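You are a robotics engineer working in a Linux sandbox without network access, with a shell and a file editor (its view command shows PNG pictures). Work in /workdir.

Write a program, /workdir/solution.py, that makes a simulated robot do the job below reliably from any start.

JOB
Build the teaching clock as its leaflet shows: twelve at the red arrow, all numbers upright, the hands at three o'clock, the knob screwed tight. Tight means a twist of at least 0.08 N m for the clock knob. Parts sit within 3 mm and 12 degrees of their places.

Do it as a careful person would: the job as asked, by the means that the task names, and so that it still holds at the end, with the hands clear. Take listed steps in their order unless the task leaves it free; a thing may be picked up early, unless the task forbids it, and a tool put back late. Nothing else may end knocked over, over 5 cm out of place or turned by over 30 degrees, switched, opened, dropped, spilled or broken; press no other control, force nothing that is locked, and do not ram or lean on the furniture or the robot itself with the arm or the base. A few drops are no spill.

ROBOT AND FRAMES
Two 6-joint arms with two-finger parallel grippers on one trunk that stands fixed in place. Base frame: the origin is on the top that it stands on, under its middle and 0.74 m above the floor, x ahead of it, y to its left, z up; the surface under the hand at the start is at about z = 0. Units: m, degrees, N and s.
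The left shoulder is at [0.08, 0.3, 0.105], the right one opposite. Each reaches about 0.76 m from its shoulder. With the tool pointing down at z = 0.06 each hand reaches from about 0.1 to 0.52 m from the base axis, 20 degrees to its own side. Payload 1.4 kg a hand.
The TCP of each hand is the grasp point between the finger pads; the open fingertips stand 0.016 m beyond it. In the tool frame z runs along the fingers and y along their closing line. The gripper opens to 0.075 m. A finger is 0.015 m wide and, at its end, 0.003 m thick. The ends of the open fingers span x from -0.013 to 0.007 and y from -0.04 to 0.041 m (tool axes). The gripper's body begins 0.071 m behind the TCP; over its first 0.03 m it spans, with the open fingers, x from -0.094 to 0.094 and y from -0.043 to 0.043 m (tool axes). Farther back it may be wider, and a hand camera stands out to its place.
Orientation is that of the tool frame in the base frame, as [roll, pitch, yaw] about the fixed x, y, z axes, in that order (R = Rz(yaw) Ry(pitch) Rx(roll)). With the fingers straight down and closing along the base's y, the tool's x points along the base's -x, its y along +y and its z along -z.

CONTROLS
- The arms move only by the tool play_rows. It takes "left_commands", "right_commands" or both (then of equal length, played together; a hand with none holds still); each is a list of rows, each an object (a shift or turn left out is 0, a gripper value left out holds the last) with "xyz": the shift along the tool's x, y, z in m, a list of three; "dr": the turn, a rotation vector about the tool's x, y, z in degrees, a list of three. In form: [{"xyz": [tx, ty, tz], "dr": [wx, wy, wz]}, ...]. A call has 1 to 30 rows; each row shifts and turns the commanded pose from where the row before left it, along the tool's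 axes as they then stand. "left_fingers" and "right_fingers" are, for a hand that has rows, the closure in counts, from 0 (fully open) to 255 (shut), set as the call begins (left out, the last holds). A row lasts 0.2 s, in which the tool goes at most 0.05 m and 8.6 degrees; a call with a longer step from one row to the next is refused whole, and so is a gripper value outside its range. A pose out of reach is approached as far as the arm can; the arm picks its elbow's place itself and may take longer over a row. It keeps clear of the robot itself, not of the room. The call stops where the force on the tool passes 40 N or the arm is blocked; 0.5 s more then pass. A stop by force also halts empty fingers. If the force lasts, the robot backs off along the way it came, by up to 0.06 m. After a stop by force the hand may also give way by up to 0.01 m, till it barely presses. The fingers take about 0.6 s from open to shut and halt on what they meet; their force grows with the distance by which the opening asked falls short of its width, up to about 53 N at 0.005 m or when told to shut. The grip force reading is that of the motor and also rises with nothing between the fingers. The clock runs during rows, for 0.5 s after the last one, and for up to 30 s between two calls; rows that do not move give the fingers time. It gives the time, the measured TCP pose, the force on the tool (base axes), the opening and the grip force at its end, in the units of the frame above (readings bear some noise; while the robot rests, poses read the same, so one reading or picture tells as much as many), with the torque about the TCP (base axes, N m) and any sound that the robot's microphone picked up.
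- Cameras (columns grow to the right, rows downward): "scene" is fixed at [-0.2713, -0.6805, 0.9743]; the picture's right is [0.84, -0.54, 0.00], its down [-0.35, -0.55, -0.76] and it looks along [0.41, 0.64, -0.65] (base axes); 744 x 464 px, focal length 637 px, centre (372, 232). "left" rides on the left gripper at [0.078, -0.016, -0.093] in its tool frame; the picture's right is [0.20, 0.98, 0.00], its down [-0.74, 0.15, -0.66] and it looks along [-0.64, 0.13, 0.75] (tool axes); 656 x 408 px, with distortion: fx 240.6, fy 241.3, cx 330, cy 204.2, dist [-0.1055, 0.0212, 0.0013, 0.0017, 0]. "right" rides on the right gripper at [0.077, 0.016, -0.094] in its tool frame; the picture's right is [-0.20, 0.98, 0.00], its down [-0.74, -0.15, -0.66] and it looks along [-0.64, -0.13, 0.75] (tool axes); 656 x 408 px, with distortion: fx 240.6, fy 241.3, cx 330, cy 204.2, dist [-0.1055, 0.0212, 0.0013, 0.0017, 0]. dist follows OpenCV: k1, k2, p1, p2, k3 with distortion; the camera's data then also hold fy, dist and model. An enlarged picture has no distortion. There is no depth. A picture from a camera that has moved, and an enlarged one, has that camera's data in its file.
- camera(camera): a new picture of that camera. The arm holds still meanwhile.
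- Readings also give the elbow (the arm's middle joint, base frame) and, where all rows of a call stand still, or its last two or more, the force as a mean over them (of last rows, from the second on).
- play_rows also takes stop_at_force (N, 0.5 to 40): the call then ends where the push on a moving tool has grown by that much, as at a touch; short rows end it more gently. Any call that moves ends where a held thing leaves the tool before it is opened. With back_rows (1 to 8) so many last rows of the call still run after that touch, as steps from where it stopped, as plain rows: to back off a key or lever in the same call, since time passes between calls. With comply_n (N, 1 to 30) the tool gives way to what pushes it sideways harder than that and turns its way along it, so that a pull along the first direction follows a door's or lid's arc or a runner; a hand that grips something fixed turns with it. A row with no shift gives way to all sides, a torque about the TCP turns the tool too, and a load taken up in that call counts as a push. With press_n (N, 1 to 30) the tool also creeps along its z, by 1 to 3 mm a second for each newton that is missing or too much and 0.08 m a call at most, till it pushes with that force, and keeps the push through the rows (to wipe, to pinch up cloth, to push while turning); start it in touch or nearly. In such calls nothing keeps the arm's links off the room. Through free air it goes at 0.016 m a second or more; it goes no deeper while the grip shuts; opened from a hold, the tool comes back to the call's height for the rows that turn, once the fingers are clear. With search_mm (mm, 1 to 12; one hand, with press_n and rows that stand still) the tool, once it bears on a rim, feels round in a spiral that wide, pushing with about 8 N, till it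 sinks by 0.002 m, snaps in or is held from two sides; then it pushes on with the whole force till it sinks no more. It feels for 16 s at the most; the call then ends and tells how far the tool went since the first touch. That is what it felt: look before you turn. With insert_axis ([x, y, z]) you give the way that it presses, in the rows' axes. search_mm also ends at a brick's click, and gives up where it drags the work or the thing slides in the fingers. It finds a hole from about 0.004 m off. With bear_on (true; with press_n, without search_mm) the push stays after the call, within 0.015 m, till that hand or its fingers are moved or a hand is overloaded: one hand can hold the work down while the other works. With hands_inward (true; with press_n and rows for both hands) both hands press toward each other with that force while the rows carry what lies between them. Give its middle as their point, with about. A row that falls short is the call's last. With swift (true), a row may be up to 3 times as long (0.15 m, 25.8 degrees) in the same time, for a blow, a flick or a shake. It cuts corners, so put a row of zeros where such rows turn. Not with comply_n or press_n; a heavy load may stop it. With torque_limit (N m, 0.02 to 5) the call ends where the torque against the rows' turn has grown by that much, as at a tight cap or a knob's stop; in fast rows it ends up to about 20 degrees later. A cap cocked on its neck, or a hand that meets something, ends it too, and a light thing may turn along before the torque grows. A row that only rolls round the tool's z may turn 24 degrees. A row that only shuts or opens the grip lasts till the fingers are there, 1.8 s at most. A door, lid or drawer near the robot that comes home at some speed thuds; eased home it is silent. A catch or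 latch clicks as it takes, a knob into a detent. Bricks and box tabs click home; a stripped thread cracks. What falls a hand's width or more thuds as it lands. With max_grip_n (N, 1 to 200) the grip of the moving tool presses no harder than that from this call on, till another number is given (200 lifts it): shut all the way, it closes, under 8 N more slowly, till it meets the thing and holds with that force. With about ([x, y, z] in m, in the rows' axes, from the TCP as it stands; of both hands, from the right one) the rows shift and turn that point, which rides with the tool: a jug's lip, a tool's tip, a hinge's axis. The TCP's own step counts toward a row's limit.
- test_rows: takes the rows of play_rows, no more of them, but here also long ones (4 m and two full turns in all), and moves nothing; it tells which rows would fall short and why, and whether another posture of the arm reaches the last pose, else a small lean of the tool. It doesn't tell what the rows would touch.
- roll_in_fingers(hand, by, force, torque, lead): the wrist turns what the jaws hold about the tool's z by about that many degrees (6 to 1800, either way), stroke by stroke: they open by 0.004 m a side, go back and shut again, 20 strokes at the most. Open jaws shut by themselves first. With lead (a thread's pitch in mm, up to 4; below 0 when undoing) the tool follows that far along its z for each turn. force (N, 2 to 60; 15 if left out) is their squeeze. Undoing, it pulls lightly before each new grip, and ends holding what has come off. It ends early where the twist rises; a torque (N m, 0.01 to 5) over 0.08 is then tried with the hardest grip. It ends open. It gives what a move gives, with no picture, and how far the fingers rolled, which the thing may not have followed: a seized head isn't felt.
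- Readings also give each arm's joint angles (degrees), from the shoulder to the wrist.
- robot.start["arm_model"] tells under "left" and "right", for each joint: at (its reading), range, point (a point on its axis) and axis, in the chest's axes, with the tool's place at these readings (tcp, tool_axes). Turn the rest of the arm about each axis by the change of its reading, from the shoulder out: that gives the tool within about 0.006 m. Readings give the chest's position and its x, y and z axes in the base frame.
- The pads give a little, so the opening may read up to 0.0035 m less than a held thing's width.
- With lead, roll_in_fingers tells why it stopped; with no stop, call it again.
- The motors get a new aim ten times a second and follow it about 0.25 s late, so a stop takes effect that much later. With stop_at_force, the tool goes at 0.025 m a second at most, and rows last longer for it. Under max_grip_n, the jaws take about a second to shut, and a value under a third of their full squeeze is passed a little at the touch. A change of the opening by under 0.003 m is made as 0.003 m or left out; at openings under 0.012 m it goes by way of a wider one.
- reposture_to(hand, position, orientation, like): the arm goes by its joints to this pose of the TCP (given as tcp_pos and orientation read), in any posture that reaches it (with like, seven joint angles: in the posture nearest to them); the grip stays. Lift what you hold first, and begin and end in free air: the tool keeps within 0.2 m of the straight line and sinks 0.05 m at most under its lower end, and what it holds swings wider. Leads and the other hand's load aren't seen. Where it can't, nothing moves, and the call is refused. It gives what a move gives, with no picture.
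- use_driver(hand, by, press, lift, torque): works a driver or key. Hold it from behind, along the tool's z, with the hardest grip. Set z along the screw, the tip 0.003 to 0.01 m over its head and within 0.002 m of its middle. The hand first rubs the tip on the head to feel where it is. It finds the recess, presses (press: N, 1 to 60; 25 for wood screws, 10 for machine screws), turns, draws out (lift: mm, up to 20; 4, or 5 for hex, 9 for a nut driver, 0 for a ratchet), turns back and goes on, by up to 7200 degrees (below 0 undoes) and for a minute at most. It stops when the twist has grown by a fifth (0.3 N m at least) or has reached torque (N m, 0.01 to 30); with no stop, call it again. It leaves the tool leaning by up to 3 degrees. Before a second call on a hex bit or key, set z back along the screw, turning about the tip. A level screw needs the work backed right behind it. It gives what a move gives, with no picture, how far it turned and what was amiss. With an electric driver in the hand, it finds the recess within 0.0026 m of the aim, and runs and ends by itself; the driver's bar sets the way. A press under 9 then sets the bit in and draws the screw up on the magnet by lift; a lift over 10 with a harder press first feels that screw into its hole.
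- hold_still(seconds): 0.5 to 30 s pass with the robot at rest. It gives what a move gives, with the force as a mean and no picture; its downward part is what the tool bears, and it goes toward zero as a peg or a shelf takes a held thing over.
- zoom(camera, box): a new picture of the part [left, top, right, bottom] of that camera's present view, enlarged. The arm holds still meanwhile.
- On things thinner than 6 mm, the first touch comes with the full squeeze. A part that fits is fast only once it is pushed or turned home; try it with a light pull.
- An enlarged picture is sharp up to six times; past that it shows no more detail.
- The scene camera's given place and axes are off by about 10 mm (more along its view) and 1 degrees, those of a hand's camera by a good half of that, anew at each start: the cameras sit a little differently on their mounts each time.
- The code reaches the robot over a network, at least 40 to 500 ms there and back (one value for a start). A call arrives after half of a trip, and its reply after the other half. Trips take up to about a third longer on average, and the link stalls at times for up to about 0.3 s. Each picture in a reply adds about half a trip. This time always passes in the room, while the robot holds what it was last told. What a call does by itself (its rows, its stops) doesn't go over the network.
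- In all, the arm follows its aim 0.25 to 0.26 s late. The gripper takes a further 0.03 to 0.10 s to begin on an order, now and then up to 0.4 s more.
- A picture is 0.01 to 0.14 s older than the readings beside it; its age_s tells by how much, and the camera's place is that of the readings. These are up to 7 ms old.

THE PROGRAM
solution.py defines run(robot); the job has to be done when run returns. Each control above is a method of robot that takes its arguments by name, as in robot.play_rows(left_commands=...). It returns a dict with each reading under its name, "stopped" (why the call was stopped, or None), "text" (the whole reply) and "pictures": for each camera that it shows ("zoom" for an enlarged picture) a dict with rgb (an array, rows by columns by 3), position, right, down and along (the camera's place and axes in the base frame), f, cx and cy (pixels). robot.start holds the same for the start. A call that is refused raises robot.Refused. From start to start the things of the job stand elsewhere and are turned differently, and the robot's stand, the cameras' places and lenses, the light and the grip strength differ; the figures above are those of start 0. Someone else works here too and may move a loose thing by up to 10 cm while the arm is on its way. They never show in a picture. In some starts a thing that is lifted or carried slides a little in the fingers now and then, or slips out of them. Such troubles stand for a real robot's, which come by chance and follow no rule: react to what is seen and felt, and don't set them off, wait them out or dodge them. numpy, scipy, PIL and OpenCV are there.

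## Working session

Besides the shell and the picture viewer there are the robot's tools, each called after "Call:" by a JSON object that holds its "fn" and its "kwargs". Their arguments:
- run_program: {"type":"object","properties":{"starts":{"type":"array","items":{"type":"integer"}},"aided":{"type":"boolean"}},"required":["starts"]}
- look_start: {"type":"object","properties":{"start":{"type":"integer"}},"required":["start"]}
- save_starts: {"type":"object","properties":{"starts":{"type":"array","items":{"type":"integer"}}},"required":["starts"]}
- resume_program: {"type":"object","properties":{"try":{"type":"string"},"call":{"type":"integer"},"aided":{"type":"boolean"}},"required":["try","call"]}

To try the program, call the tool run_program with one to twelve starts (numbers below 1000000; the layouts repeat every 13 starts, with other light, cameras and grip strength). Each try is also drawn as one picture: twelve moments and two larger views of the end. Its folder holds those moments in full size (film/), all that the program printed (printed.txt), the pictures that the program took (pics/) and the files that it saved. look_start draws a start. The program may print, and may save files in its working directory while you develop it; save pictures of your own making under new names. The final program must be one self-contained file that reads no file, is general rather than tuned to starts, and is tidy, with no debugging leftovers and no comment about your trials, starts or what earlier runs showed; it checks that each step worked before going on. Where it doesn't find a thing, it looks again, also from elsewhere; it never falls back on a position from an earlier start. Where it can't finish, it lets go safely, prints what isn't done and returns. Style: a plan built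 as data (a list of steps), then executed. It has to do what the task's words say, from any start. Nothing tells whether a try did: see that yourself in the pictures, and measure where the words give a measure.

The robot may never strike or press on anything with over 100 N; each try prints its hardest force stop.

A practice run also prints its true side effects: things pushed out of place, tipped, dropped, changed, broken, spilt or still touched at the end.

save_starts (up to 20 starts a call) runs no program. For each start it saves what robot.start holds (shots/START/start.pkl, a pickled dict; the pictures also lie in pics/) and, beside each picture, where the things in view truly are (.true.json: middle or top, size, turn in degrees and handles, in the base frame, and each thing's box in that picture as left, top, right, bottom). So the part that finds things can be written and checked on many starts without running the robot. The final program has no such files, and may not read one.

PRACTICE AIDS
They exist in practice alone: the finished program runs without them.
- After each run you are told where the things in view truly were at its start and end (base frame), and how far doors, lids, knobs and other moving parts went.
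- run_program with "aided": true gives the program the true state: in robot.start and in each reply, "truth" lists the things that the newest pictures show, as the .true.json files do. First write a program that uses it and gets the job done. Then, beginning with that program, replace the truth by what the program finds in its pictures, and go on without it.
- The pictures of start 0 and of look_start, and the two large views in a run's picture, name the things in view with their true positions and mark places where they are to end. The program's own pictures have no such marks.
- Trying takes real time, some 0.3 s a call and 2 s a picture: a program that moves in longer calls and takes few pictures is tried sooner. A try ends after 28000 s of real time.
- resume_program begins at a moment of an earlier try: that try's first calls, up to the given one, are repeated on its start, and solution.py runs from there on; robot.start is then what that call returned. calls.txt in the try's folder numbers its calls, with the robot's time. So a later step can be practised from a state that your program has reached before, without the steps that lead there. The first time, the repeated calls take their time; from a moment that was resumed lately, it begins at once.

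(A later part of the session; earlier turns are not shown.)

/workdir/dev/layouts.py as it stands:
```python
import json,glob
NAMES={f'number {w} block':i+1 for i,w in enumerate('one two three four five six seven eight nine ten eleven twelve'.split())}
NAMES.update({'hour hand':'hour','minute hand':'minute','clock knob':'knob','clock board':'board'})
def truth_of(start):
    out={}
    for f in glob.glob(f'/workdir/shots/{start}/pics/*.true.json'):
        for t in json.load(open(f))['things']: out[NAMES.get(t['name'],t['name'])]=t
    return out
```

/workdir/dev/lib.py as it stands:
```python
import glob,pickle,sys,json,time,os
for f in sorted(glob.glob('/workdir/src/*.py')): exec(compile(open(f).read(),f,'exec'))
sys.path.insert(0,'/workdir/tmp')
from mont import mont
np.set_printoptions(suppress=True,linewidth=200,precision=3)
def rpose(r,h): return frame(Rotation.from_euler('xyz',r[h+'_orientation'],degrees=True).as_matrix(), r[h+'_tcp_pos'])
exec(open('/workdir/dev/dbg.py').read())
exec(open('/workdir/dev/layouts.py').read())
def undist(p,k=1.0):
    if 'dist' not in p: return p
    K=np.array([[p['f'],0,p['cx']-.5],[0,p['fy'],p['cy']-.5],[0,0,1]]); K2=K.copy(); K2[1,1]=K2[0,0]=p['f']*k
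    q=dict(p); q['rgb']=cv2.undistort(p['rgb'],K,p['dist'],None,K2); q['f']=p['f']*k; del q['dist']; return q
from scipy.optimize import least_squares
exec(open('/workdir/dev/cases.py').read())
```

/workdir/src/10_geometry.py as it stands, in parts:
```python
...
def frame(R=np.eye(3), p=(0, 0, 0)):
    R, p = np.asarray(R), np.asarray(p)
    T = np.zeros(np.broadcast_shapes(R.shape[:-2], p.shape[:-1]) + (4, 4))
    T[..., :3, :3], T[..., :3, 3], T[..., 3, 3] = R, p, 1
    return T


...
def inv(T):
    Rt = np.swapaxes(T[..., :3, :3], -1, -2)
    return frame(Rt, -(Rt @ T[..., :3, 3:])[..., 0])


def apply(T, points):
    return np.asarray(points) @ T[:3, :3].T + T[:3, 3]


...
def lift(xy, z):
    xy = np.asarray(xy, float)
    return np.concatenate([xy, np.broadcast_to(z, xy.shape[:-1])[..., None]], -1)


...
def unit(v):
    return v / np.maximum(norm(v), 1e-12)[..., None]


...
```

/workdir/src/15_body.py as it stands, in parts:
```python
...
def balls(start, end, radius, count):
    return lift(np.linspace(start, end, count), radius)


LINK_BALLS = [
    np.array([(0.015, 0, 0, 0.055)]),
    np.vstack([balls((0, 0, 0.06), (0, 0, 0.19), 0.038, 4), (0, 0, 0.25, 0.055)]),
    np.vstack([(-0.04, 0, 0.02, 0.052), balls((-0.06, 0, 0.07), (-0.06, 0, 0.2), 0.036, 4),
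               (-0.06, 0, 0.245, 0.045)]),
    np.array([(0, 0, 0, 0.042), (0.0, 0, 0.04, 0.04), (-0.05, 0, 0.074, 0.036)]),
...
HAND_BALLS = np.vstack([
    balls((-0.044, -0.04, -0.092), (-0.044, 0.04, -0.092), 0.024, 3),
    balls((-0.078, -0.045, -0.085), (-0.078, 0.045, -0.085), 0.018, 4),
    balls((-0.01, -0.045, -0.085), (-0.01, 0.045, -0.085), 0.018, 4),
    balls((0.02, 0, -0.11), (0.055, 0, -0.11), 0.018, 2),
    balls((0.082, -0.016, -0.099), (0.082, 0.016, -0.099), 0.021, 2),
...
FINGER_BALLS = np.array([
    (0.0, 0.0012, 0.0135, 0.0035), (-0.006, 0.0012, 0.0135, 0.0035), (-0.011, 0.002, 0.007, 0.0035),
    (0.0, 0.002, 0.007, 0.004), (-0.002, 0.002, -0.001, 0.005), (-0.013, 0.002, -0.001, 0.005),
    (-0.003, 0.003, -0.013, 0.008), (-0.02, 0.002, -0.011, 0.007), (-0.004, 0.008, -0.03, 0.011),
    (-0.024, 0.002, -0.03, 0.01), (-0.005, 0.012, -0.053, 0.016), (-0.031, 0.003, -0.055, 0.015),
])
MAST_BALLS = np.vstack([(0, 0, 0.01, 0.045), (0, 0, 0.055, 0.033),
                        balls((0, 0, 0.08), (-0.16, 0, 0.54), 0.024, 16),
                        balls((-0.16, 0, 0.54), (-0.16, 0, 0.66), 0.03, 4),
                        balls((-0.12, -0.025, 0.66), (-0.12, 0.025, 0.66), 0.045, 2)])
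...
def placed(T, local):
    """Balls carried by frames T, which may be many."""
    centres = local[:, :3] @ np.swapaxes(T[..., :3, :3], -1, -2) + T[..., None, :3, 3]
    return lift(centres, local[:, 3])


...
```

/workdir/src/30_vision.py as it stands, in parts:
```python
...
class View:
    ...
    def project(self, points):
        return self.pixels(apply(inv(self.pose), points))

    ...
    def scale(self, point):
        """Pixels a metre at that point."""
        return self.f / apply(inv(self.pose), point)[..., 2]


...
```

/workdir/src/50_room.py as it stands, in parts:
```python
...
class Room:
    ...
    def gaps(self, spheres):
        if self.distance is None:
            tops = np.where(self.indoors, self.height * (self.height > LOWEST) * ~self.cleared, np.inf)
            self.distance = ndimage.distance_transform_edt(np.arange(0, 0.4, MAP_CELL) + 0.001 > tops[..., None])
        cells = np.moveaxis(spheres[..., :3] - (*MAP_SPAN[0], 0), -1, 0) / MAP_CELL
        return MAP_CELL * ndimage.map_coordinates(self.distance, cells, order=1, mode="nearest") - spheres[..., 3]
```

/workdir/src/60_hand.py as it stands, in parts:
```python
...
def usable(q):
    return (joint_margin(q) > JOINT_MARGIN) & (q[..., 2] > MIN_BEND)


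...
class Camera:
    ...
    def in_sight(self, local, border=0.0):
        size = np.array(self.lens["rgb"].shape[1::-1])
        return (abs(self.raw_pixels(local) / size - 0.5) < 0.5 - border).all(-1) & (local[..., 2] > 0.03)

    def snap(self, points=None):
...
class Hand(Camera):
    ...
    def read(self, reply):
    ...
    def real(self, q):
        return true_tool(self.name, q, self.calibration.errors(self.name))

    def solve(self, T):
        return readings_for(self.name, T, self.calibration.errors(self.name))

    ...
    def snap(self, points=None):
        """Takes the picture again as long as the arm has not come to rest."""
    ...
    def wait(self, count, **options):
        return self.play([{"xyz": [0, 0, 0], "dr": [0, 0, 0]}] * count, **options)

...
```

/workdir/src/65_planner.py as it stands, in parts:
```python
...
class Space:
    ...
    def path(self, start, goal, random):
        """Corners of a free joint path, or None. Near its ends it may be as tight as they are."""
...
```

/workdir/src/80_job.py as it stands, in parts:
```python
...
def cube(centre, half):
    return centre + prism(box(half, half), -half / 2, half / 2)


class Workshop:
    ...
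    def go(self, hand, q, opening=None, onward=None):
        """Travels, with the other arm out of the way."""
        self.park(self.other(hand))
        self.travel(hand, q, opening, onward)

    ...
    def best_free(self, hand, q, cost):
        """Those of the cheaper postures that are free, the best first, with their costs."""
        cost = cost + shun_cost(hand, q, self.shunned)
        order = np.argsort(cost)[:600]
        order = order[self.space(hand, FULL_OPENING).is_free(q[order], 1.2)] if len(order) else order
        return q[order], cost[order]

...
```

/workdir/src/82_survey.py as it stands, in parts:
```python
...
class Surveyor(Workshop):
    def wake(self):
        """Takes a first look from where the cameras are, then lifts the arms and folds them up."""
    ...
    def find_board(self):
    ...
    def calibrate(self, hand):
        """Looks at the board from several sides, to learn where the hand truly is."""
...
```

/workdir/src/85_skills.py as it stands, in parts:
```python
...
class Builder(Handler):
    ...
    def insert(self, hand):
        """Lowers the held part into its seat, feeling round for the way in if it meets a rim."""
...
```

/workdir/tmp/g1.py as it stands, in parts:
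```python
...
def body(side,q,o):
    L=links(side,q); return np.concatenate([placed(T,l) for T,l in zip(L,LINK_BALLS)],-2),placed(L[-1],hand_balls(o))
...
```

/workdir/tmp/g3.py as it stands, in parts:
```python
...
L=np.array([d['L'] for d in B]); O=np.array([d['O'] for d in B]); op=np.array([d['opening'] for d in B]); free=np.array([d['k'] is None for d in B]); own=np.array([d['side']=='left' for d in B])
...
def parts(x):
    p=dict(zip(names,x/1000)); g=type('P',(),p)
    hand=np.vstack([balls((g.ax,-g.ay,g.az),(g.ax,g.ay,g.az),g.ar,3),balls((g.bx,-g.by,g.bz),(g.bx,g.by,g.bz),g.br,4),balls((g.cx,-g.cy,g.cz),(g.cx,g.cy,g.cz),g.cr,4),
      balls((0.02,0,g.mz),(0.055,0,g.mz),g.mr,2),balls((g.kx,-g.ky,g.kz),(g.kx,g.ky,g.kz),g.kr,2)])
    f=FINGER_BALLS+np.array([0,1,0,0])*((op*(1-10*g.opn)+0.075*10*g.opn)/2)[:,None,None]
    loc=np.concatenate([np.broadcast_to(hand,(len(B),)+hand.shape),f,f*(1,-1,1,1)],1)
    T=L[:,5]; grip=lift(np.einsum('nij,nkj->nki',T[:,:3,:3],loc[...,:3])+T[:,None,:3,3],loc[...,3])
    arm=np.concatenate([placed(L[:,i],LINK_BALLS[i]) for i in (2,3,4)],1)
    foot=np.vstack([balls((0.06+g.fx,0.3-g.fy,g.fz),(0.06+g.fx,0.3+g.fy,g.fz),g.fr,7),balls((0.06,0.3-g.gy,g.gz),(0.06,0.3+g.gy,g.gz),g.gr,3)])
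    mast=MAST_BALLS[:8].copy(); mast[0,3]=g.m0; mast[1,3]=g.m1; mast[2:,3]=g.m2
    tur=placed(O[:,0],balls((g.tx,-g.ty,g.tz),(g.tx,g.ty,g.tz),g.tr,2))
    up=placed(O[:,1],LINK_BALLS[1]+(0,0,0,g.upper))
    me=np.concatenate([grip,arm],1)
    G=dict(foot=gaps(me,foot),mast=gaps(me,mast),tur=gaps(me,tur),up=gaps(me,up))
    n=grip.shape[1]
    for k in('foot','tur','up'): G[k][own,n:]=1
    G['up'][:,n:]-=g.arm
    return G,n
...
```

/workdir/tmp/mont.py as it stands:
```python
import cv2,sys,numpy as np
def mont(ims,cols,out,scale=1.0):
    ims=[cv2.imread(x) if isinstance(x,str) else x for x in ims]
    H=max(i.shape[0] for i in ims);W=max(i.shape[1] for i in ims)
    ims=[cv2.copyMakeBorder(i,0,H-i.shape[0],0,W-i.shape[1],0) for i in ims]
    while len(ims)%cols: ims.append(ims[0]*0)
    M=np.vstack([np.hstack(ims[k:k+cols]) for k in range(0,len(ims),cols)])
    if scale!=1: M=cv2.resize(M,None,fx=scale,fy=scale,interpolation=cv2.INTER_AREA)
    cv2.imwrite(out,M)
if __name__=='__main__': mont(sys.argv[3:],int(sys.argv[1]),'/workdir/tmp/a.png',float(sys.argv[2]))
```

```bash
cd /workdir; cat dev/drag2.py; echo ----; cat dev/frict.py; echo; cat runs/022_start4/trace.txt | tail -25 | cut -c1-200; echo; tail -40 runs/023_start4/trace.txt | cut -c1-200; cat dev/dry.py | head -60
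```

```text
_mp=make_plan
def drag_hard(b):
    for shape in SHAPES:
        for i in range(1):
            b.search([shape],3)
            if shape not in b.loose: break
            T=levelled(b.loose[shape]); g=grips_of(shape,T)
            take=min(b.grip_costs(h,shape,T,g,GRIP_PLAY).min() for h in b.hands) if g else np.inf
            if take<3.2 or not is_upright(T): break
            say('HARD',shape.name,take,T[:3,3]*100)
            try:
                if not b.drag(shape): say('NO DRAG'); break
            except Trouble: b.recover()
def make_plan(b): return _mp(b)[:5]+[Step('drag hard',drag_hard,tries=1)]
spy(Hand,'press',lambda r,h,*a,**k:(h.pose[:3,3]*1000,'F',h.force))
before(Hand,'press',lambda h,*a,**k:say('PRESS',a,'lean',180-tilt_of(h.pose)/RAD,np.round(h.q/RAD),h.pose[:3,3]*1000))
spy(Handler,'drag',lambda r,w,s:(s.name,r,REC.truth[s]['centre'],REC.truth[s]['tilt']))
CUR=[None]
before(Handler,'drag',lambda w,s:CUR.__setitem__(0,s))
def press(h,force,shift=None):
    shape=CUR[0]; t0=dict(REC.truth[shape]); p0=h.pose; d=unit(shift); give=h.pose[2,:3]*GIVE
    say('PRESS lean',180-tilt_of(h.pose)/RAD,np.round(h.q/RAD),'tip-mid',(apply(h.pose,(-0.002,0,0.016))-apply(BUILDER.loose[shape],shape.middle))*1000,'d',d)
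    aim=h.aim; tot=np.zeros(3)
    for mv in [p0[2,:3]*-0.004]+[-give*0.7]*3+[p0[:3,:3].T@d*0.008]*4:
        tot=tot+mv
        h.play(rows_between(straight(p0,p0@frame(p=mv),3)))
        v=BUILDER.snap(h,cube(apply(h.pose,(0,0,0.02)),0.04)); t=REC.truth[shape]
        say('  cmd',(p0[:3,:3]@tot)@d*1000,(p0[:3,:3]@tot)[2]*1000,'tip',(h.pose-p0)[:3,3]@d*1000,(h.pose-p0)[2,3]*1000,'part',(np.array(t['centre'])-t0['centre'])@d*1000,'tilt',t['tilt'],'F',h.force,'zoom',v.zoom)
    h.play(rows_between(straight(p0,p0@frame(p=give*2.1+p0[2,:3]*0.006),3))); h.aim=frame(aim[:3,:3],h.reading[:3,3])
Hand.press=press
----
_mp=make_plan
def trial(b,shape,back,force,lean=0):
    T=b.loose[shape]; mid=apply(T,shape.middle)
    hand=min(b.hands,key=lambda h:abs(norm((mid-mount_of(h.name))[:2])-0.35))
    az=np.arctan2(*(mid-mount_of(hand.name))[1::-1]); d=lift(-heading(az),0)
    def goal(z):
        m=apply(b.loose[shape],shape.middle); P=tool_pose(np.zeros(3),az,lean*RAD)@frame(turn(2,np.pi/2))
        return shifted(P,*(m+(0,0,shape.height/2+z)-back*d-apply(P,(-0.0025,0,0.016))))
    hand.wait(3,opening=0.0)
    b.go(hand,hand.solve(goal(0.03))); b.sight_part(hand,shape,0.03); hand.reach(goal(0.006),0.002,pace=0.2); b.sight_part(hand,shape,0.03); hand.reach(goal(0.002),0.002,pace=0.2)
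    t0=dict(REC.truth[shape]); p0=hand.pose; say('TRIAL',shape.name,back,force)
    for k in range(5):
        aim=hand.aim; s=hand.pose
        rows=rows_between(straight(s,s,5)) if k==0 else rows_through(straight(s,shifted(s,*(d*0.012))),0.08)
        hand.play(rows,press_n=force,insert_axis=(-s[2,:3]).tolist())
        b.snap(hand,cube(apply(hand.pose,(0,0,0.02)),0.05)); t=REC.truth[shape]
        say('  tip',(hand.pose-p0)[:3,3]@d*1000,'dz',(hand.pose-p0)[2,3]*1000,'part',(np.array(t['centre'])-t0['centre'])@d*1000,'tilt',t['tilt'],'F',hand.force)
    hand.rise(0.04); hand.aim=hand.reading; hand.rise(0.02); b.sight_part(hand,shape,0.08)
def trials(b):
    for a in ((BLOCKS[2],0.0,2),(BLOCKS[11],0.009,2),(MINUTE_HAND,0,2),(KNOB,0.004,2),(BLOCKS[3],0.007,1),(BLOCKS[4],0.011,4),(HOUR_HAND,0,4,45)):
        try: trial(b,*a)
        except (Trouble,KeyError) as e: b.recover()
def make_plan(b): return _mp(b)[:5]+[Step('trials',trials,tries=1)]

[99] glide right miss [ 0.  -1.4 -1.3] [ 0.4 -0.4 -0.1] F [3.4 1.1 1.2]
[99] PRESS (2, array([-0., -0.,  0.])) lean 59.4 [ 31.  70.  41.  13. 115. 103.] [702.7  38.6  34.6]
[101] press [656.9  16.    9.6] F [-0.3  0.3 -1.4]
[102] glide right miss [-4.1 -1.1 -8.9] [-0.4  0.5  0.2] F [ 4.4  3.  -1.4]
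[103] recognise purple [69.6  3.1] ('block 6', 1.66, 0.98)
[103] note block 6 err [3.2 1.3 0.2] yaw 179 tilt 90 90
[103] drag block 6 True [0.688, 0.028, 0.013] 90
[103] HARD block 8 5.22 [67.1 -8.5 -0.4]
[103] DRAG block 8
[105] follow right 4 q [ 24.  48.  61.  30.  89. -88.] miss [-2.6  0.6 -1.3]
[107] note block 8 err [ 6.  -1.5 -3.8] yaw -1 tilt 0 0
[107] recognise blue [94.1  7.6] None
[108] glide right miss [-3.1 -0.4 -2.1] [-0.1 -0.1  0. ] F [-5.2 -3.  -0.4]
[110] note block 8 err [ 4.8  1.6 -3.9] yaw -1 tilt 1 0
[111] glide right miss [-1.4 -0.3 -1.5] [-0.1 -0.1  0.1] F [-3.7 -2.2 -0.8]
[111] PRESS (2, array([-0., -0.,  0.])) lean 40.36 [ 24.  56.  54.  30.  89. -88.] [666.5 -82.1  37. ]
[113] press [615.5 -91.5  20.7] F [-4.4 -2.3 -1. ]
[114] glide right miss [-0.9  1.3 -0.2] [ 0.  -0.   0.1] F [ 4.8  1.6 -0.3]
[116] recognise orange [64.8 -9.1] ('block 8', 1.55, 0.99)
[116] note block 8 err [ 4.9  1.  -2.4] yaw -51 tilt 90 90
[116] drag block 8 True [0.644, -0.093, 0.014] 90
[116] HARD minute hand inf [79.2  5.  -0.4]
[116] DRAG minute hand
[116] drag minute hand False [0.779, 0.078, 0.005] 0
[116] NO DRAG

[134]   cmd -0.0 -4.0 tip -1.96 -2.78 part 0.0 tilt 1 F [-0.1 -0.5  0.9] zoom 82
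[136]   cmd 1.1 -6.76 tip -3.59 -3.26 part 0.0 tilt 2 F [4.5 3.1 0.9] zoom 83
[138]   cmd 2.19 -9.52 tip -3.0 -3.73 part 0.0 tilt 1 F [5.3 3.1 1.5] zoom 84
[140]   cmd 3.29 -12.28 tip -3.03 -3.78 part 0.0 tilt 1 F [5.1 3.1 1.8] zoom 85
[142]   cmd 11.29 -12.28 tip 4.33 -3.69 part 0.53 tilt 0 F [7.7 3.8 0.2] zoom 86
[144]   cmd 19.29 -12.28 tip 12.06 -3.77 part 1.38 tilt 0 F [6.1 3.2 0.7] zoom 87
[146]   cmd 27.29 -12.28 tip 19.95 -3.77 part 1.38 tilt 2 F [8.5 5.  1.2] zoom 88
[148]   cmd 35.29 -12.28 tip 28.73 -4.2 part 4.98 tilt 15 F [5.3 3.  1.1] zoom 89
[150] glide right miss [-1.5  1.3 -0.7] [-0.3  0.4  0.4] F [6.8 3.9 0.2]
[151] recognise purple [70.4  4.4] ('block 6', 1.86, 0.91)
[151] note block 6 err [ 4.8  1.4 -1.4] yaw -2 tilt 0 0
[151] recognise purple [ 96.7 -12.4] None
[151] drag block 6 True [0.7, 0.042, 0.013] 0
[151] HARD block 8 5.3 [67.1 -8.5 -0.4]
[151] DRAG block 8
[153] follow right 4 q [ 23.  49.  58.  32.  89. -88.] miss [ 0.3 -0.2  5. ]
[155] note block 8 err [ 6.1 -2.3 -4.4] yaw -1 tilt 0 0
[155] recognise blue [86.4 -7.3] ('block 11', 1.1, 0.61)
[155] recognise blue [92.4  6.2] None
[156] glide right miss [ 0.9 -0.5  2.2] [ 0.2 -0.1 -0.1] F [-12.   -5.   -0.9]
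[158] note block 8 err [ 5.2  0.5 -4.7] yaw 0 tilt 0 0
[159] glide right miss [-0.2 -0.2  0.9] [-0.1  0.   0.2] F [-10.7  -5.4  -1.1]
[159] PRESS lean 40.25 [ 24.  56.  53.  31.  89. -88.] tip-mid [ 7.4  4.9 18.3] d [-1.  -0.1  0. ]
[162]   cmd -0.0 -4.0 tip -3.25 -2.11 part -0.99 tilt 4 F [4.5 1.8 1.7] zoom 96
[165]   cmd 1.3 -5.87 tip -3.5 -2.1 part -0.99 tilt 3 F [4.4 1.4 1.9] zoom 98
[168]   cmd 2.59 -7.74 tip -3.31 -2.74 part -0.99 tilt 1 F [4.7 2.9 2.8] zoom 100
[171]   cmd 3.89 -9.61 tip -3.31 -2.91 part -0.99 tilt 1 F [5.7 1.8 1.7] zoom 102
[173]   cmd 11.89 -9.61 tip 3.23 -2.67 part 0.0 tilt 0 F [9.9 4.1 0.4] zoom 103
[176]   cmd 19.89 -9.61 tip 11.32 -2.57 part 1.1 tilt 0 F [6.  1.7 1.9] zoom 105
[179]   cmd 27.89 -9.61 tip 19.28 -2.98 part 2.09 tilt 1 F [4.6 2.1 1.7] zoom 107
[181]   cmd 35.89 -9.61 tip 28.27 -2.88 part 6.28 tilt 17 F [5.9 1.1 1.8] zoom 108
[183] glide right miss [ 1.1  1.9 -1. ] [-0.1 -0.   0.1] F [ 4.1  2.2 -0.8]
[185] recognise orange [66.1 -8.7] ('block 8', 1.91, 0.99)
[185] note block 8 err [ 4.8  1.  -3.3] yaw 0 tilt 0 0
[185] recognise blue [94.5  7.3] None
[185] drag block 8 True [0.658, -0.086, 0.013] 0
[185] HARD minute hand inf [79.3  5.  -0.4]
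[185] DRAG minute hand
[185] drag minute hand False [0.779, 0.078, 0.005] 0
[185] NO DRAG
# kinematic dry run, pictures are grey
import sys,pickle; src=open('/workdir/solution.py').read(); exec(compile(src,'solution.py','exec'))
exec(open('/workdir/dev/layouts.py').read().replace('NAMES','NM'))
class Dry:
    Refused=RuntimeError; echo=1
    def __init__(s,n):
        s.start=pickle.load(open(f'/workdir/shots/{n}/start.pkl','rb')); s.start['truth']=list(truth_of(n).values()); s.r=dict(s.start); s.r['pictures']={}; s.r['stopped']=None; s.r['text']=''
    def play_rows(s,**k):
        for h in SIDES:
            T=frame(Rotation.from_euler('xyz',s.r[h+'_orientation'],degrees=True).as_matrix(),s.r[h+'_tcp_pos'])
            for row in k.get(h+'_commands',[]):
                assert norm(np.array(row['xyz']))<=0.05 and norm(np.array(row['dr']))<=8.6; T=T@nudge(np.r_[row['xyz'],np.array(row['dr'])*RAD])
            s.r[h+'_tcp_pos']=T[:3,3]; s.r[h+'_orientation']=Rotation.from_matrix(T[:3,:3]).as_euler('xyz',degrees=True)
            if h+'_fingers' in k: s.r[h+'_grip_width']=0.075*(1-k[h+'_fingers']/255)
        return dict(s.r)
```

```bash
cd /workdir; ls runs/025_start4/film runs/025_start3/film; python tmp/g3.py; cat tmp/show.py; cat dev/resume.py; cat dev/build.py; cat dev/sub.py
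```

```text
runs/025_start3/film:
00_0s.png
01_20s.png
02_41s.png
03_54s.png
04_82s.png
05_105s.png
06_131s.png
07_157s.png
08_191s.png
09_214s.png
10_254s.png
11_292s.png

runs/025_start4/film:
00_0s.png
01_17s.png
02_34s.png
03_46s.png
04_58s.png
05_74s.png
06_91s.png
07_103s.png
08_120s.png
09_136s.png
10_159s.png
11_175s.png
{'ax': -3, 'az': -87, 'ay': 43, 'ar': -3, 'bx': -68, 'bz': -67, 'by': 23, 'br': 25, 'cx': -7, 'cz': -85, 'cy': 34, 'cr': 7, 'mz': -106, 'mr': 14, 'kx': 79, 'kz': -105, 'ky': 15, 'kr': 15, 'fz': 40, 'fy': 68, 'fr': 44, 'fx': 4, 'gz': 30, 'gr': 50, 'gy': 0, 'tx': 23, 'tz': 7, 'tr': 51, 'ty': 4, 'm0': 52, 'm1': 46, 'm2': 23, 'arm': 2, 'opn': -3, 'upper': 7}
[-9.849 -5.627 -1.534  0.329  2.214  6.005 11.365] [-13.327  -7.48    0.   ]
('left', 'foot', 'cam', True) 6 [-22. -13.   1.   2.   2.]
('left', 'foot', 'finger', False) 22 [-6. -4. -1.  1.  3.]
('left', 'foot', 'finger', True) 61 [-9. -4. -0.  3.  6.]
('left', 'foot', 'hand', False) 9 [-16. -15.  -3.   1.   1.]
('left', 'foot', 'hand', True) 13 [-3. -2.  1.  6.  9.]
('left', 'mast', 'finger', False) 14 [-9. -3. -1.  0.  0.]
('left', 'mast', 'finger', True) 43 [-9. -4. -0.  4.  6.]
('left', 'mast', 'hand', False) 14 [-7. -3. -1.  3.  4.]
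('left', 'mast', 'hand', True) 10 [-7. -6.  1.  9. 14.]
('right', 'foot', 'finger', False) 53 [-3. -2. -0.  2.  5.]
('right', 'foot', 'finger', True) 92 [-4. -2.  1.  5. 12.]
('right', 'foot', 'hand', False) 28 [-10.  -6.  -2.   3.   6.]
('right', 'foot', 'hand', True) 7 [-2. -2.  2.  9. 10.]
('right', 'mast', 'cam', False) 6 [-3. -2.  1. 10. 14.]
('right', 'mast', 'finger', False) 20 [-7. -3.  0.  4.  6.]
('right', 'mast', 'finger', True) 33 [-7. -4. -1.  4.  7.]
('right', 'mast', 'hand', False) 10 [-1.  0.  2.  6.  6.]
('right', 'mast', 'hand', True) 11 [-3.  1.  7. 12. 15.]
('right', 'tur', 'hand', False) 9 [-8. -6. -3.  1.  1.]
('right', 'tur', 'hand', True) 9 [-1.  0.  5.  8. 13.]
('right', 'up', 'arm', False) 33 [-6. -4.  1.  4.  5.]
('right', 'up', 'arm', True) 19 [-11.  -4.   1.   4.   5.]
import sys
exec(open('/workdir/dev/lib.py').read())
run=sys.argv[1]; ns=list(map(int,sys.argv[2:])); cs=load_cases(run); fs=[]
for n in ns:
    for c in cs:
        if c['n']==n and c['file'] not in fs: fs.append(c['file'])
mont([cv2.resize(cv2.imread(f),(492,306)) for f in fs],min(3,len(fs)),'/workdir/tmp/a.png')
def restore(robot,path):
    global REC
    st=pickle.load(open(path,'rb')); now=robot.start
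    REC=Recorder(robot); REC.start=st['start']
    w=Builder(REC); w.calibration.mean=st['mean']; w.calibration.spread=st['spread']; w.board_known=True; w.caution=0
    for h,g,m,a,b in zip(w.hands,st['grips'],st['mounts'],st['aims'],st['bal']):
        h.read(now); h.grip=g; h.mount=m; h.aim=a; h.balance=b; h.fingers_known=True
    return w,st
import glob,sys
s=''.join(open(f).read() for f in sorted(glob.glob('/workdir/src/*.py')))
for f in sys.argv[1:]: s+='\n\n'+open(f).read()
compile(s,'solution.py','exec'); open('/workdir/solution.py','w').write(s); print(len(s.splitlines()),'lines')
def sub(p,a,b):
    import glob
    p=glob.glob(f'/workdir/src/{p}*.py')[0] if '/' not in p else p
    s=open(p).read(); assert s.count(a)>=1,(p,a); open(p,'w').write(s.replace(a,b))
def between(p,a,b,new):
    import glob
    p=glob.glob(f'/workdir/src/{p}*.py')[0] if '/' not in p else p
    s=open(p).read(); i=s.index(a); j=s.index(b,i+1) if b else len(s); open(p,'w').write(s[:i]+new+s[j:])
```

```bash
cd /workdir; python - <<'E'
import cv2,glob,sys
sys.path.insert(0,'tmp')
from mont import mont
fs=sorted(glob.glob('runs/025_start3/film/*'))
print(cv2.imread(fs[0]).shape)
mont([fs[7],fs[8],fs[9],fs[10]],2,'tmp/a.png',1.0)
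E
```

```text
(400, 640, 3)
```

View /workdir/tmp/a.png

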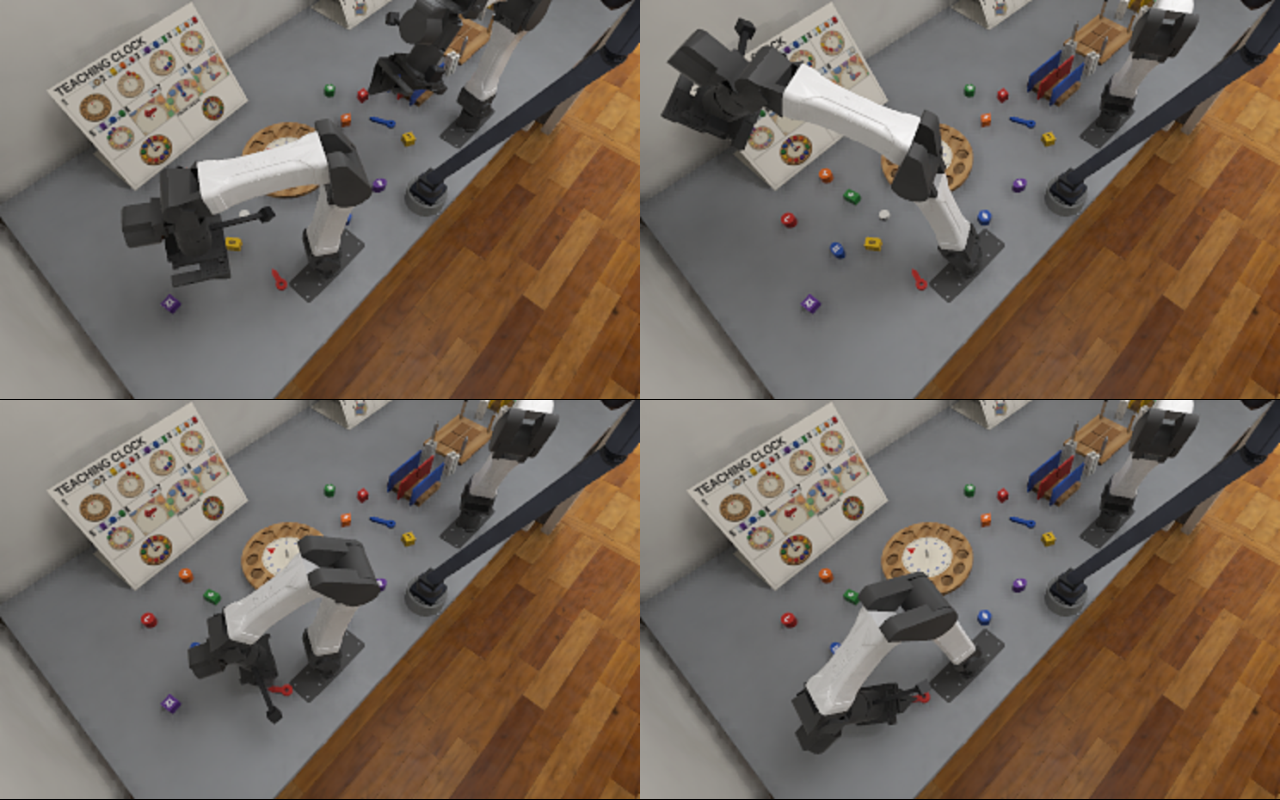

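```bash
cd /workdir; cat > dev/handlook.py <<'E'
def run(robot):
    b=Builder(robot); b.wake(); b.find_board(); hand=b.hands[0]; b.calibrate(hand); b.calibrate(b.hands[1]); ims=[]
    eye=b.scene.eye[:3,3]; p=np.array([0.27,0.25,0.25]); ray=unit(eye-p)
    print(eye)
    z=unit(np.array([0,0,-1.0])-ray*ray@np.array([0,0,-1.0])); z=unit(np.array([0,0,-1.0])-ray*(ray@np.array([0,0,-1.0])))
    for k,(x,op) in enumerate(((np.cross(ray,z),0.0),(np.cross(ray,z),0.075),(ray,0.075),(ray,0.0))):
        for s in (1,-1):
            T=frame(np.stack([s*x,np.cross(z,s*x),z],1),p); q=hand.solve(T)
            if usable(q): break
        else: print('no',k); continue
        b.go(hand,q,op); hand.wait(4,opening=op)
        v=b.scene.snap(cube(apply(hand.pose,(0,0,-0.07)),0.1))
        im=cv2.resize(np.clip(v.rgb[...,::-1]*1.8,0,255).astype(np.uint8),None,fx=1.3,fy=1.3)
        arm,grip,tool=hand.body(hand.q)
        for c in grip[:len(HAND_BALLS)]:
            uv=v.project(c[:3])*1.3; cv2.circle(im,tuple(int(a) for a in uv),int(c[3]*v.scale(c[:3])*1.3),(0,255,0),1)
        uv=v.project(tool[:3,3])*1.3; cv2.circle(im,tuple(int(a) for a in uv),3,(0,0,255),-1)
        cv2.imwrite(f'hand{k}.png',im); print(k,s,v.scale(p)*1.3)
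E
python dev/build.py dev/handlook.py
```

```text
2761 lines
```

Call:
{"fn": "run_program", "kwargs": {"starts": [3]}}

```text
start 3: the program ran to its end; ended at 89 s after 54 calls; force stops 0; side effects: none; picture: runs/031_start3/film.png
truly, at the start (base frame, m): clock board middle [0.348, 0.153, 0.025], turned -71.0 degrees; number one block middle [0.35, -0.167, 0.013], turned 32.0 degrees; number two block middle [0.503, 0.379, 0.013], turned 62.0 degrees; number three block middle [0.146, -0.125, 0.013], turned -118.0 degrees; number four block middle [0.4, 0.374, 0.013], turned -76.0 degrees; number five block middle [0.11, 0.186, 0.013], turned 49.0 degrees; number six block middle [0.108, 0.051, 0.013], turned 69.0 degrees; number seven block middle [0.461, 0.524, 0.013], turned 18.0 degrees; number eight block middle [0.322, -0.058, 0.013], turned -173.0 degrees; number nine block middle [0.258, 0.422, 0.013], turned -54.0 degrees; number ten block middle [0.437, -0.114, 0.013], turned 178.0 degrees; number eleven block middle [0.306, 0.492, 0.013], turned -4.0 degrees; number twelve block middle [0.247, 0.613, 0.013], turned 98.0 degrees; hour hand middle [0.118, 0.407, 0.005], turned -105.0 degrees; minute hand middle [0.246, -0.132, 0.005], turned -68.0 degrees; clock knob middle [0.301, 0.351, 0.008], turned -59.0 degrees
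truly, at the end (base frame, m): clock board middle [0.348, 0.153, 0.025], turned -71.0 degrees; number one block middle [0.35, -0.167, 0.013], turned 32.0 degrees; number two block middle [0.503, 0.379, 0.013], turned 62.0 degrees; number three block middle [0.146, -0.125, 0.013], turned -118.0 degrees; number four block middle [0.4, 0.374, 0.013], turned -76.0 degrees; number five block middle [0.11, 0.186, 0.013], turned 49.0 degrees; number six block middle [0.108, 0.051, 0.013], turned 69.0 degrees; number seven block middle [0.461, 0.524, 0.013], turned 18.0 degrees; number eight block middle [0.322, -0.058, 0.013], turned -173.0 degrees; number nine block middle [0.258, 0.422, 0.013], turned -54.0 degrees; number eleven block middle [0.306, 0.492, 0.013], turned -4.0 degrees; number twelve block middle [0.247, 0.613, 0.013], turned 98.0 degrees; hour hand middle [0.118, 0.407, 0.005], turned -105.0 degrees; minute hand middle [0.246, -0.132, 0.005], turned -68.0 degrees; clock knob middle [0.301, 0.351, 0.008], turned -59.0 degrees; teaching clock leaflet middle [0.68, 0.294, 0.133], turned -86.0 degrees
[-0.1842  0.5756  0.9074]
no 0
no 1
no 2
no 3
```

```bash
cd /workdir; python - <<'E'
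s=open('dev/handlook.py').read()
a=s.index("    z=unit(np.array"); b=s.index("        b.go(hand")
s=s[:a]+'''    rnd=np.random.default_rng(1); Q=rnd.uniform((-1.2,-0.5,0.6,-1.3,0.3,-2),(1.2,0.8,2.3,1.4,2.8,2),(200000,6)); T=hand.real(Q); r=unit(eye-T[:,:3,3])
    ok=usable(Q)&(T[:,2,3]>0.15)&b.scene.in_sight(apply(inv(b.scene.eye),T[:,:3,3]),0.2); Q,T,r=Q[ok],T[ok],r[ok]
    for k,(axis,op) in enumerate(((1,0.0),(1,0.075),(0,0.075),(0,0.0))):
        q,c=b.best_free(hand,Q,np.arccos(abs((T[:,:3,axis]*r).sum(1))) if axis else np.arccos(-(T[:,:3,axis]*r).sum(1))); q=q[0]; s=c[0]; p=hand.real(q)[:3,3]
'''+s[b:]
s=s.replace("b.wake(); b.find_board(); hand=b.hands[0]; b.calibrate(hand); b.calibrate(b.hands[1])","b.wake(); b.find_board(); hand=b.hands[0]; b.calibrate(hand); b.calibrate(b.hands[1])")
open('dev/handlook.py','w').write(s)
E
python dev/build.py dev/handlook.py
```

```text
2759 lines
```

Call:
{"fn": "run_program", "kwargs": {"starts": [3]}}

```text
start 3: the program ran to its end; ended at 109 s after 64 calls; force stops 0; side effects: none; picture: runs/032_start3/film.png
truly, at the start (base frame, m): clock board middle [0.348, 0.153, 0.025], turned -71.0 degrees; number one block middle [0.35, -0.167, 0.013], turned 32.0 degrees; number two block middle [0.503, 0.379, 0.013], turned 62.0 degrees; number three block middle [0.146, -0.125, 0.013], turned -118.0 degrees; number four block middle [0.4, 0.374, 0.013], turned -76.0 degrees; number five block middle [0.11, 0.186, 0.013], turned 49.0 degrees; number six block middle [0.108, 0.051, 0.013], turned 69.0 degrees; number seven block middle [0.461, 0.524, 0.013], turned 18.0 degrees; number eight block middle [0.322, -0.058, 0.013], turned -173.0 degrees; number nine block middle [0.258, 0.422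, 0.013], turned -54.0 degrees; number ten block middle [0.437, -0.114, 0.013], turned 178.0 degrees; number eleven block middle [0.306, 0.492, 0.013], turned -4.0 degrees; number twelve block middle [0.247, 0.613, 0.013], turned 98.0 degrees; hour hand middle [0.118, 0.407, 0.005], turned -105.0 degrees; minute hand middle [0.246, -0.132, 0.005], turned -68.0 degrees; clock knob middle [0.301, 0.351, 0.008], turned -59.0 degrees
truly, at the end (base frame, m): clock board middle [0.348, 0.153, 0.025], turned -71.0 degrees; number one block middle [0.35, -0.167, 0.013], turned 32.0 degrees; number two block middle [0.503, 0.379, 0.013], turned 62.0 degrees; number three block middle [0.146, -0.125, 0.013], turned -118.0 degrees; number four block middle [0.4, 0.374, 0.013], turned -76.0 degrees; number five block middle [0.11, 0.186, 0.013], turned 49.0 degrees; number six block middle [0.108, 0.051, 0.013], turned 69.0 degrees; number seven block middle [0.461, 0.524, 0.013], turned 18.0 degrees; number nine block middle [0.258, 0.422, 0.013], turned -54.0 degrees; number ten block middle [0.437, -0.114, 0.013], turned 178.0 degrees; number eleven block middle [0.306, 0.492, 0.013], turned -4.0 degrees; number twelve block middle [0.247, 0.613, 0.013], turned 98.0 degrees; hour hand middle [0.118, 0.407, 0.005], turned -105.0 degrees; minute hand middle [0.246, -0.132, 0.005], turned -68.0 degrees; clock knob middle [0.301, 0.351, 0.008], turned -59.0 degrees; grooved post middle [0.225, -0.439, 0.035], turned -102.0 degrees
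[-0.1842  0.5756  0.9074]
0 0.008461247020142799 2221.4029809406134
1 0.008461247020142799 2212.84900026756
2 0.014017332658934194 2074.7650303346236
3 0.014017332658934194 2074.7650303346236
```

```bash
cd /workdir; python tmp/mont.py 2 0.8 runs/032_start3/hand*.png
```

```text
(no output)
```

View /workdir/tmp/a.png

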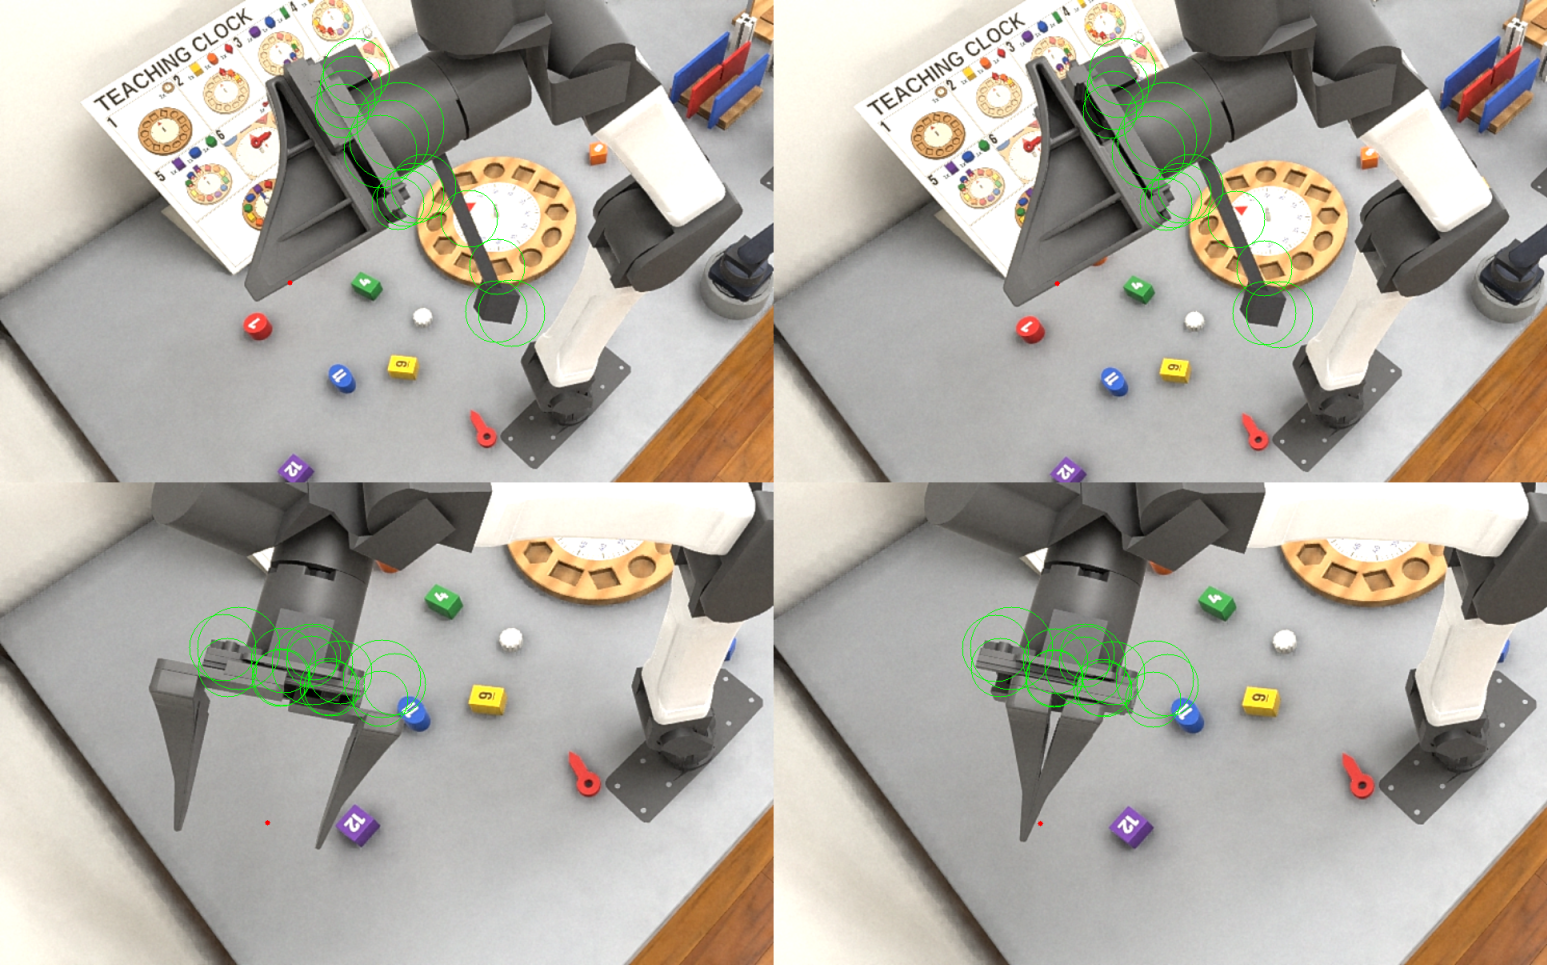

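```bash
cd /workdir; cat > tmp/g4.py <<'E'
exec(open('/workdir/tmp/g3.py').read().split("P0=dict")[0])
P0=dict(ax=-44,az=-100,ar=30, bx=-76,bz=-85,by=28,br=17, cx=-10,cz=-85,cy=28,cr=15, mz=-108,mr=10, kx=82,kz=-99,ky=16,kr=16,
        ux=-55,uy=10,uz=-56,ur=14, vx=-82,vy=10,vz=-60,vr=12,
        fz=40,fy=68,fr=44,fx=4, gz=30,gr=50, tx=23,tz=7,tr=51, m0=52,m1=46,m2=23, arm=2, upper=7)
names=list(P0); x0=np.array([P0[n] for n in names],float)
stiff=np.array([3 if i<17 else 5 if i<25 else 12 for i in range(len(names))])
def parts(x):
    p=dict(zip(names,x/1000)); g=type('P',(),p)
    hand=np.vstack([(g.ax,0,g.az,g.ar),balls((g.bx,-g.by,g.bz),(g.bx,g.by,g.bz),g.br,3),balls((g.cx,-g.cy,g.cz),(g.cx,g.cy,g.cz),g.cr,3),
      balls((0.02,0,g.mz),(0.055,0,g.mz),g.mr,3),(g.kx,0,g.kz,g.kr)])
    hand=np.repeat(hand[None],len(B),0); hand[:,-1,1]=np.where(own,-g.ky,g.ky)
    f=np.vstack([FINGER_BALLS[:12],(g.ux,g.uy,g.uz,g.ur),(g.vx,g.vy,g.vz,g.vr)])+np.array([0,1,0,0])*(op/2)[:,None,None]
    loc=np.concatenate([hand,f,f*(1,-1,1,1)],1)
    T=L[:,5]; grip=lift(np.einsum('nij,nkj->nki',T[:,:3,:3],loc[...,:3])+T[:,None,:3,3],loc[...,3])
    arm=np.concatenate([placed(L[:,i],LINK_BALLS[i]) for i in (2,3,4)],1)
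    foot=np.vstack([balls((0.06+g.fx,0.3-g.fy,g.fz),(0.06+g.fx,0.3+g.fy,g.fz),g.fr,7),(0.06,0.3,g.gz,g.gr)])
    mast=MAST_BALLS[:8].copy(); mast[0,3]=g.m0; mast[1,3]=g.m1; mast[2:,3]=g.m2
    tur=placed(O[:,0],np.array([(g.tx,0,g.tz,g.tr)]))
    up=placed(O[:,1],LINK_BALLS[1]+(0,0,0,g.upper))
    me=np.concatenate([grip,arm],1)
    G=dict(foot=gaps(me,foot),mast=gaps(me,mast),tur=gaps(me,tur),up=gaps(me,up))
    n=grip.shape[1]
    for k in('foot','tur','up'): G[k][own,n:]=1
    G['up'][:,n:]-=g.arm
    return G,n
def res(x):
    G,n=parts(x); g=np.min([v.min(1) for v in G.values()],0)*1000
    return np.concatenate([np.where(free,np.minimum(g,0),g),(x-x0)/stiff*2])
print(np.percentile(res(x0)[:len(B)][~free],[1,5,25,50,75,95,99]))
r=least_squares(res,x0+0.5,loss='soft_l1',f_scale=2,diff_step=None,x_scale=1,max_nfev=60)
print({n:round(v) for n,v in zip(names,r.x)})
G,n=parts(r.x); e=res(r.x)[:len(B)]
print(np.percentile(e[~free],[1,5,25,50,75,95,99]),np.percentile(e[free],[1,5,25]))
st=collections.defaultdict(list)
for i,d in enumerate(B):
    if free[i]: continue
    k=min(G,key=lambda k:G[k][i].min()); j=G[k][i].argmin()
    st[k,int(j if j<11 else 11+(j-11)%14 if j<n else 99)].append(e[i])
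for k,v in sorted(st.items()):
    if len(v)>5: print(k,len(v),np.percentile(v,[0,10,50,90,100]).round())
E
python tmp/g4.py
```

```text
[-9.055 -5.024 -2.159 -0.216  2.39   7.17  10.617]
{'ax': -44, 'az': -100, 'ar': 30, 'bx': -73, 'bz': -78, 'by': 28, 'br': 18, 'cx': -11, 'cz': -85, 'cy': 28, 'cr': 15, 'mz': -108, 'mr': 10, 'kx': 80, 'kz': -102, 'ky': 16, 'kr': 16, 'ux': -39, 'uy': 7, 'uz': -29, 'ur': 10, 'vx': -84, 'vy': 20, 'vz': -65, 'vr': 13, 'fz': 39, 'fy': 68, 'fr': 43, 'fx': 3, 'gz': 30, 'gr': 50, 'tx': 21, 'tz': 6, 'tr': 53, 'm0': 50, 'm1': 45, 'm2': 27, 'arm': 4, 'upper': 5}
[-7.576 -4.135 -1.265  0.154  1.636  4.766  6.594] [-13.2    -2.446   0.   ]
('foot', 1) 7 [-6. -4.  0.  5.  5.]
('foot', 10) 14 [-10.  -6.  -0.   3.   5.]
('foot', 13) 12 [-3. -1. -0.  1.  2.]
('foot', 14) 13 [-4. -2. -0.  1.  2.]
('foot', 18) 32 [-1. -1.  1.  2.  3.]
('foot', 19) 58 [-8. -4. -0.  3.  5.]
('foot', 21) 67 [-4. -2.  0.  3.  7.]
('foot', 23) 53 [-7. -2.  0.  2.  5.]
('foot', 24) 17 [-7. -5. -1.  2.  5.]
('mast', 10) 11 [-5. -1.  0.  9. 13.]
('mast', 11) 21 [-8. -6. -1.  3.  5.]
('mast', 12) 18 [-6. -2.  0.  2.  3.]
('mast', 21) 47 [-8. -4. -1.  2.  5.]
('mast', 23) 24 [-5. -3.  0.  3.  4.]
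('mast', 24) 31 [-8. -3.  1.  6. 13.]
('mast', 99) 10 [-2. -1.  0.  6.  6.]
('tur', 10) 6 [-0.  0.  2.  5.  7.]
('tur', 24) 23 [-5. -4.  0.  4.  5.]
('up', 10) 11 [-2. -1.  1.  2.  5.]
('up', 99) 55 [-11.  -4.   1.   4.   4.]
```

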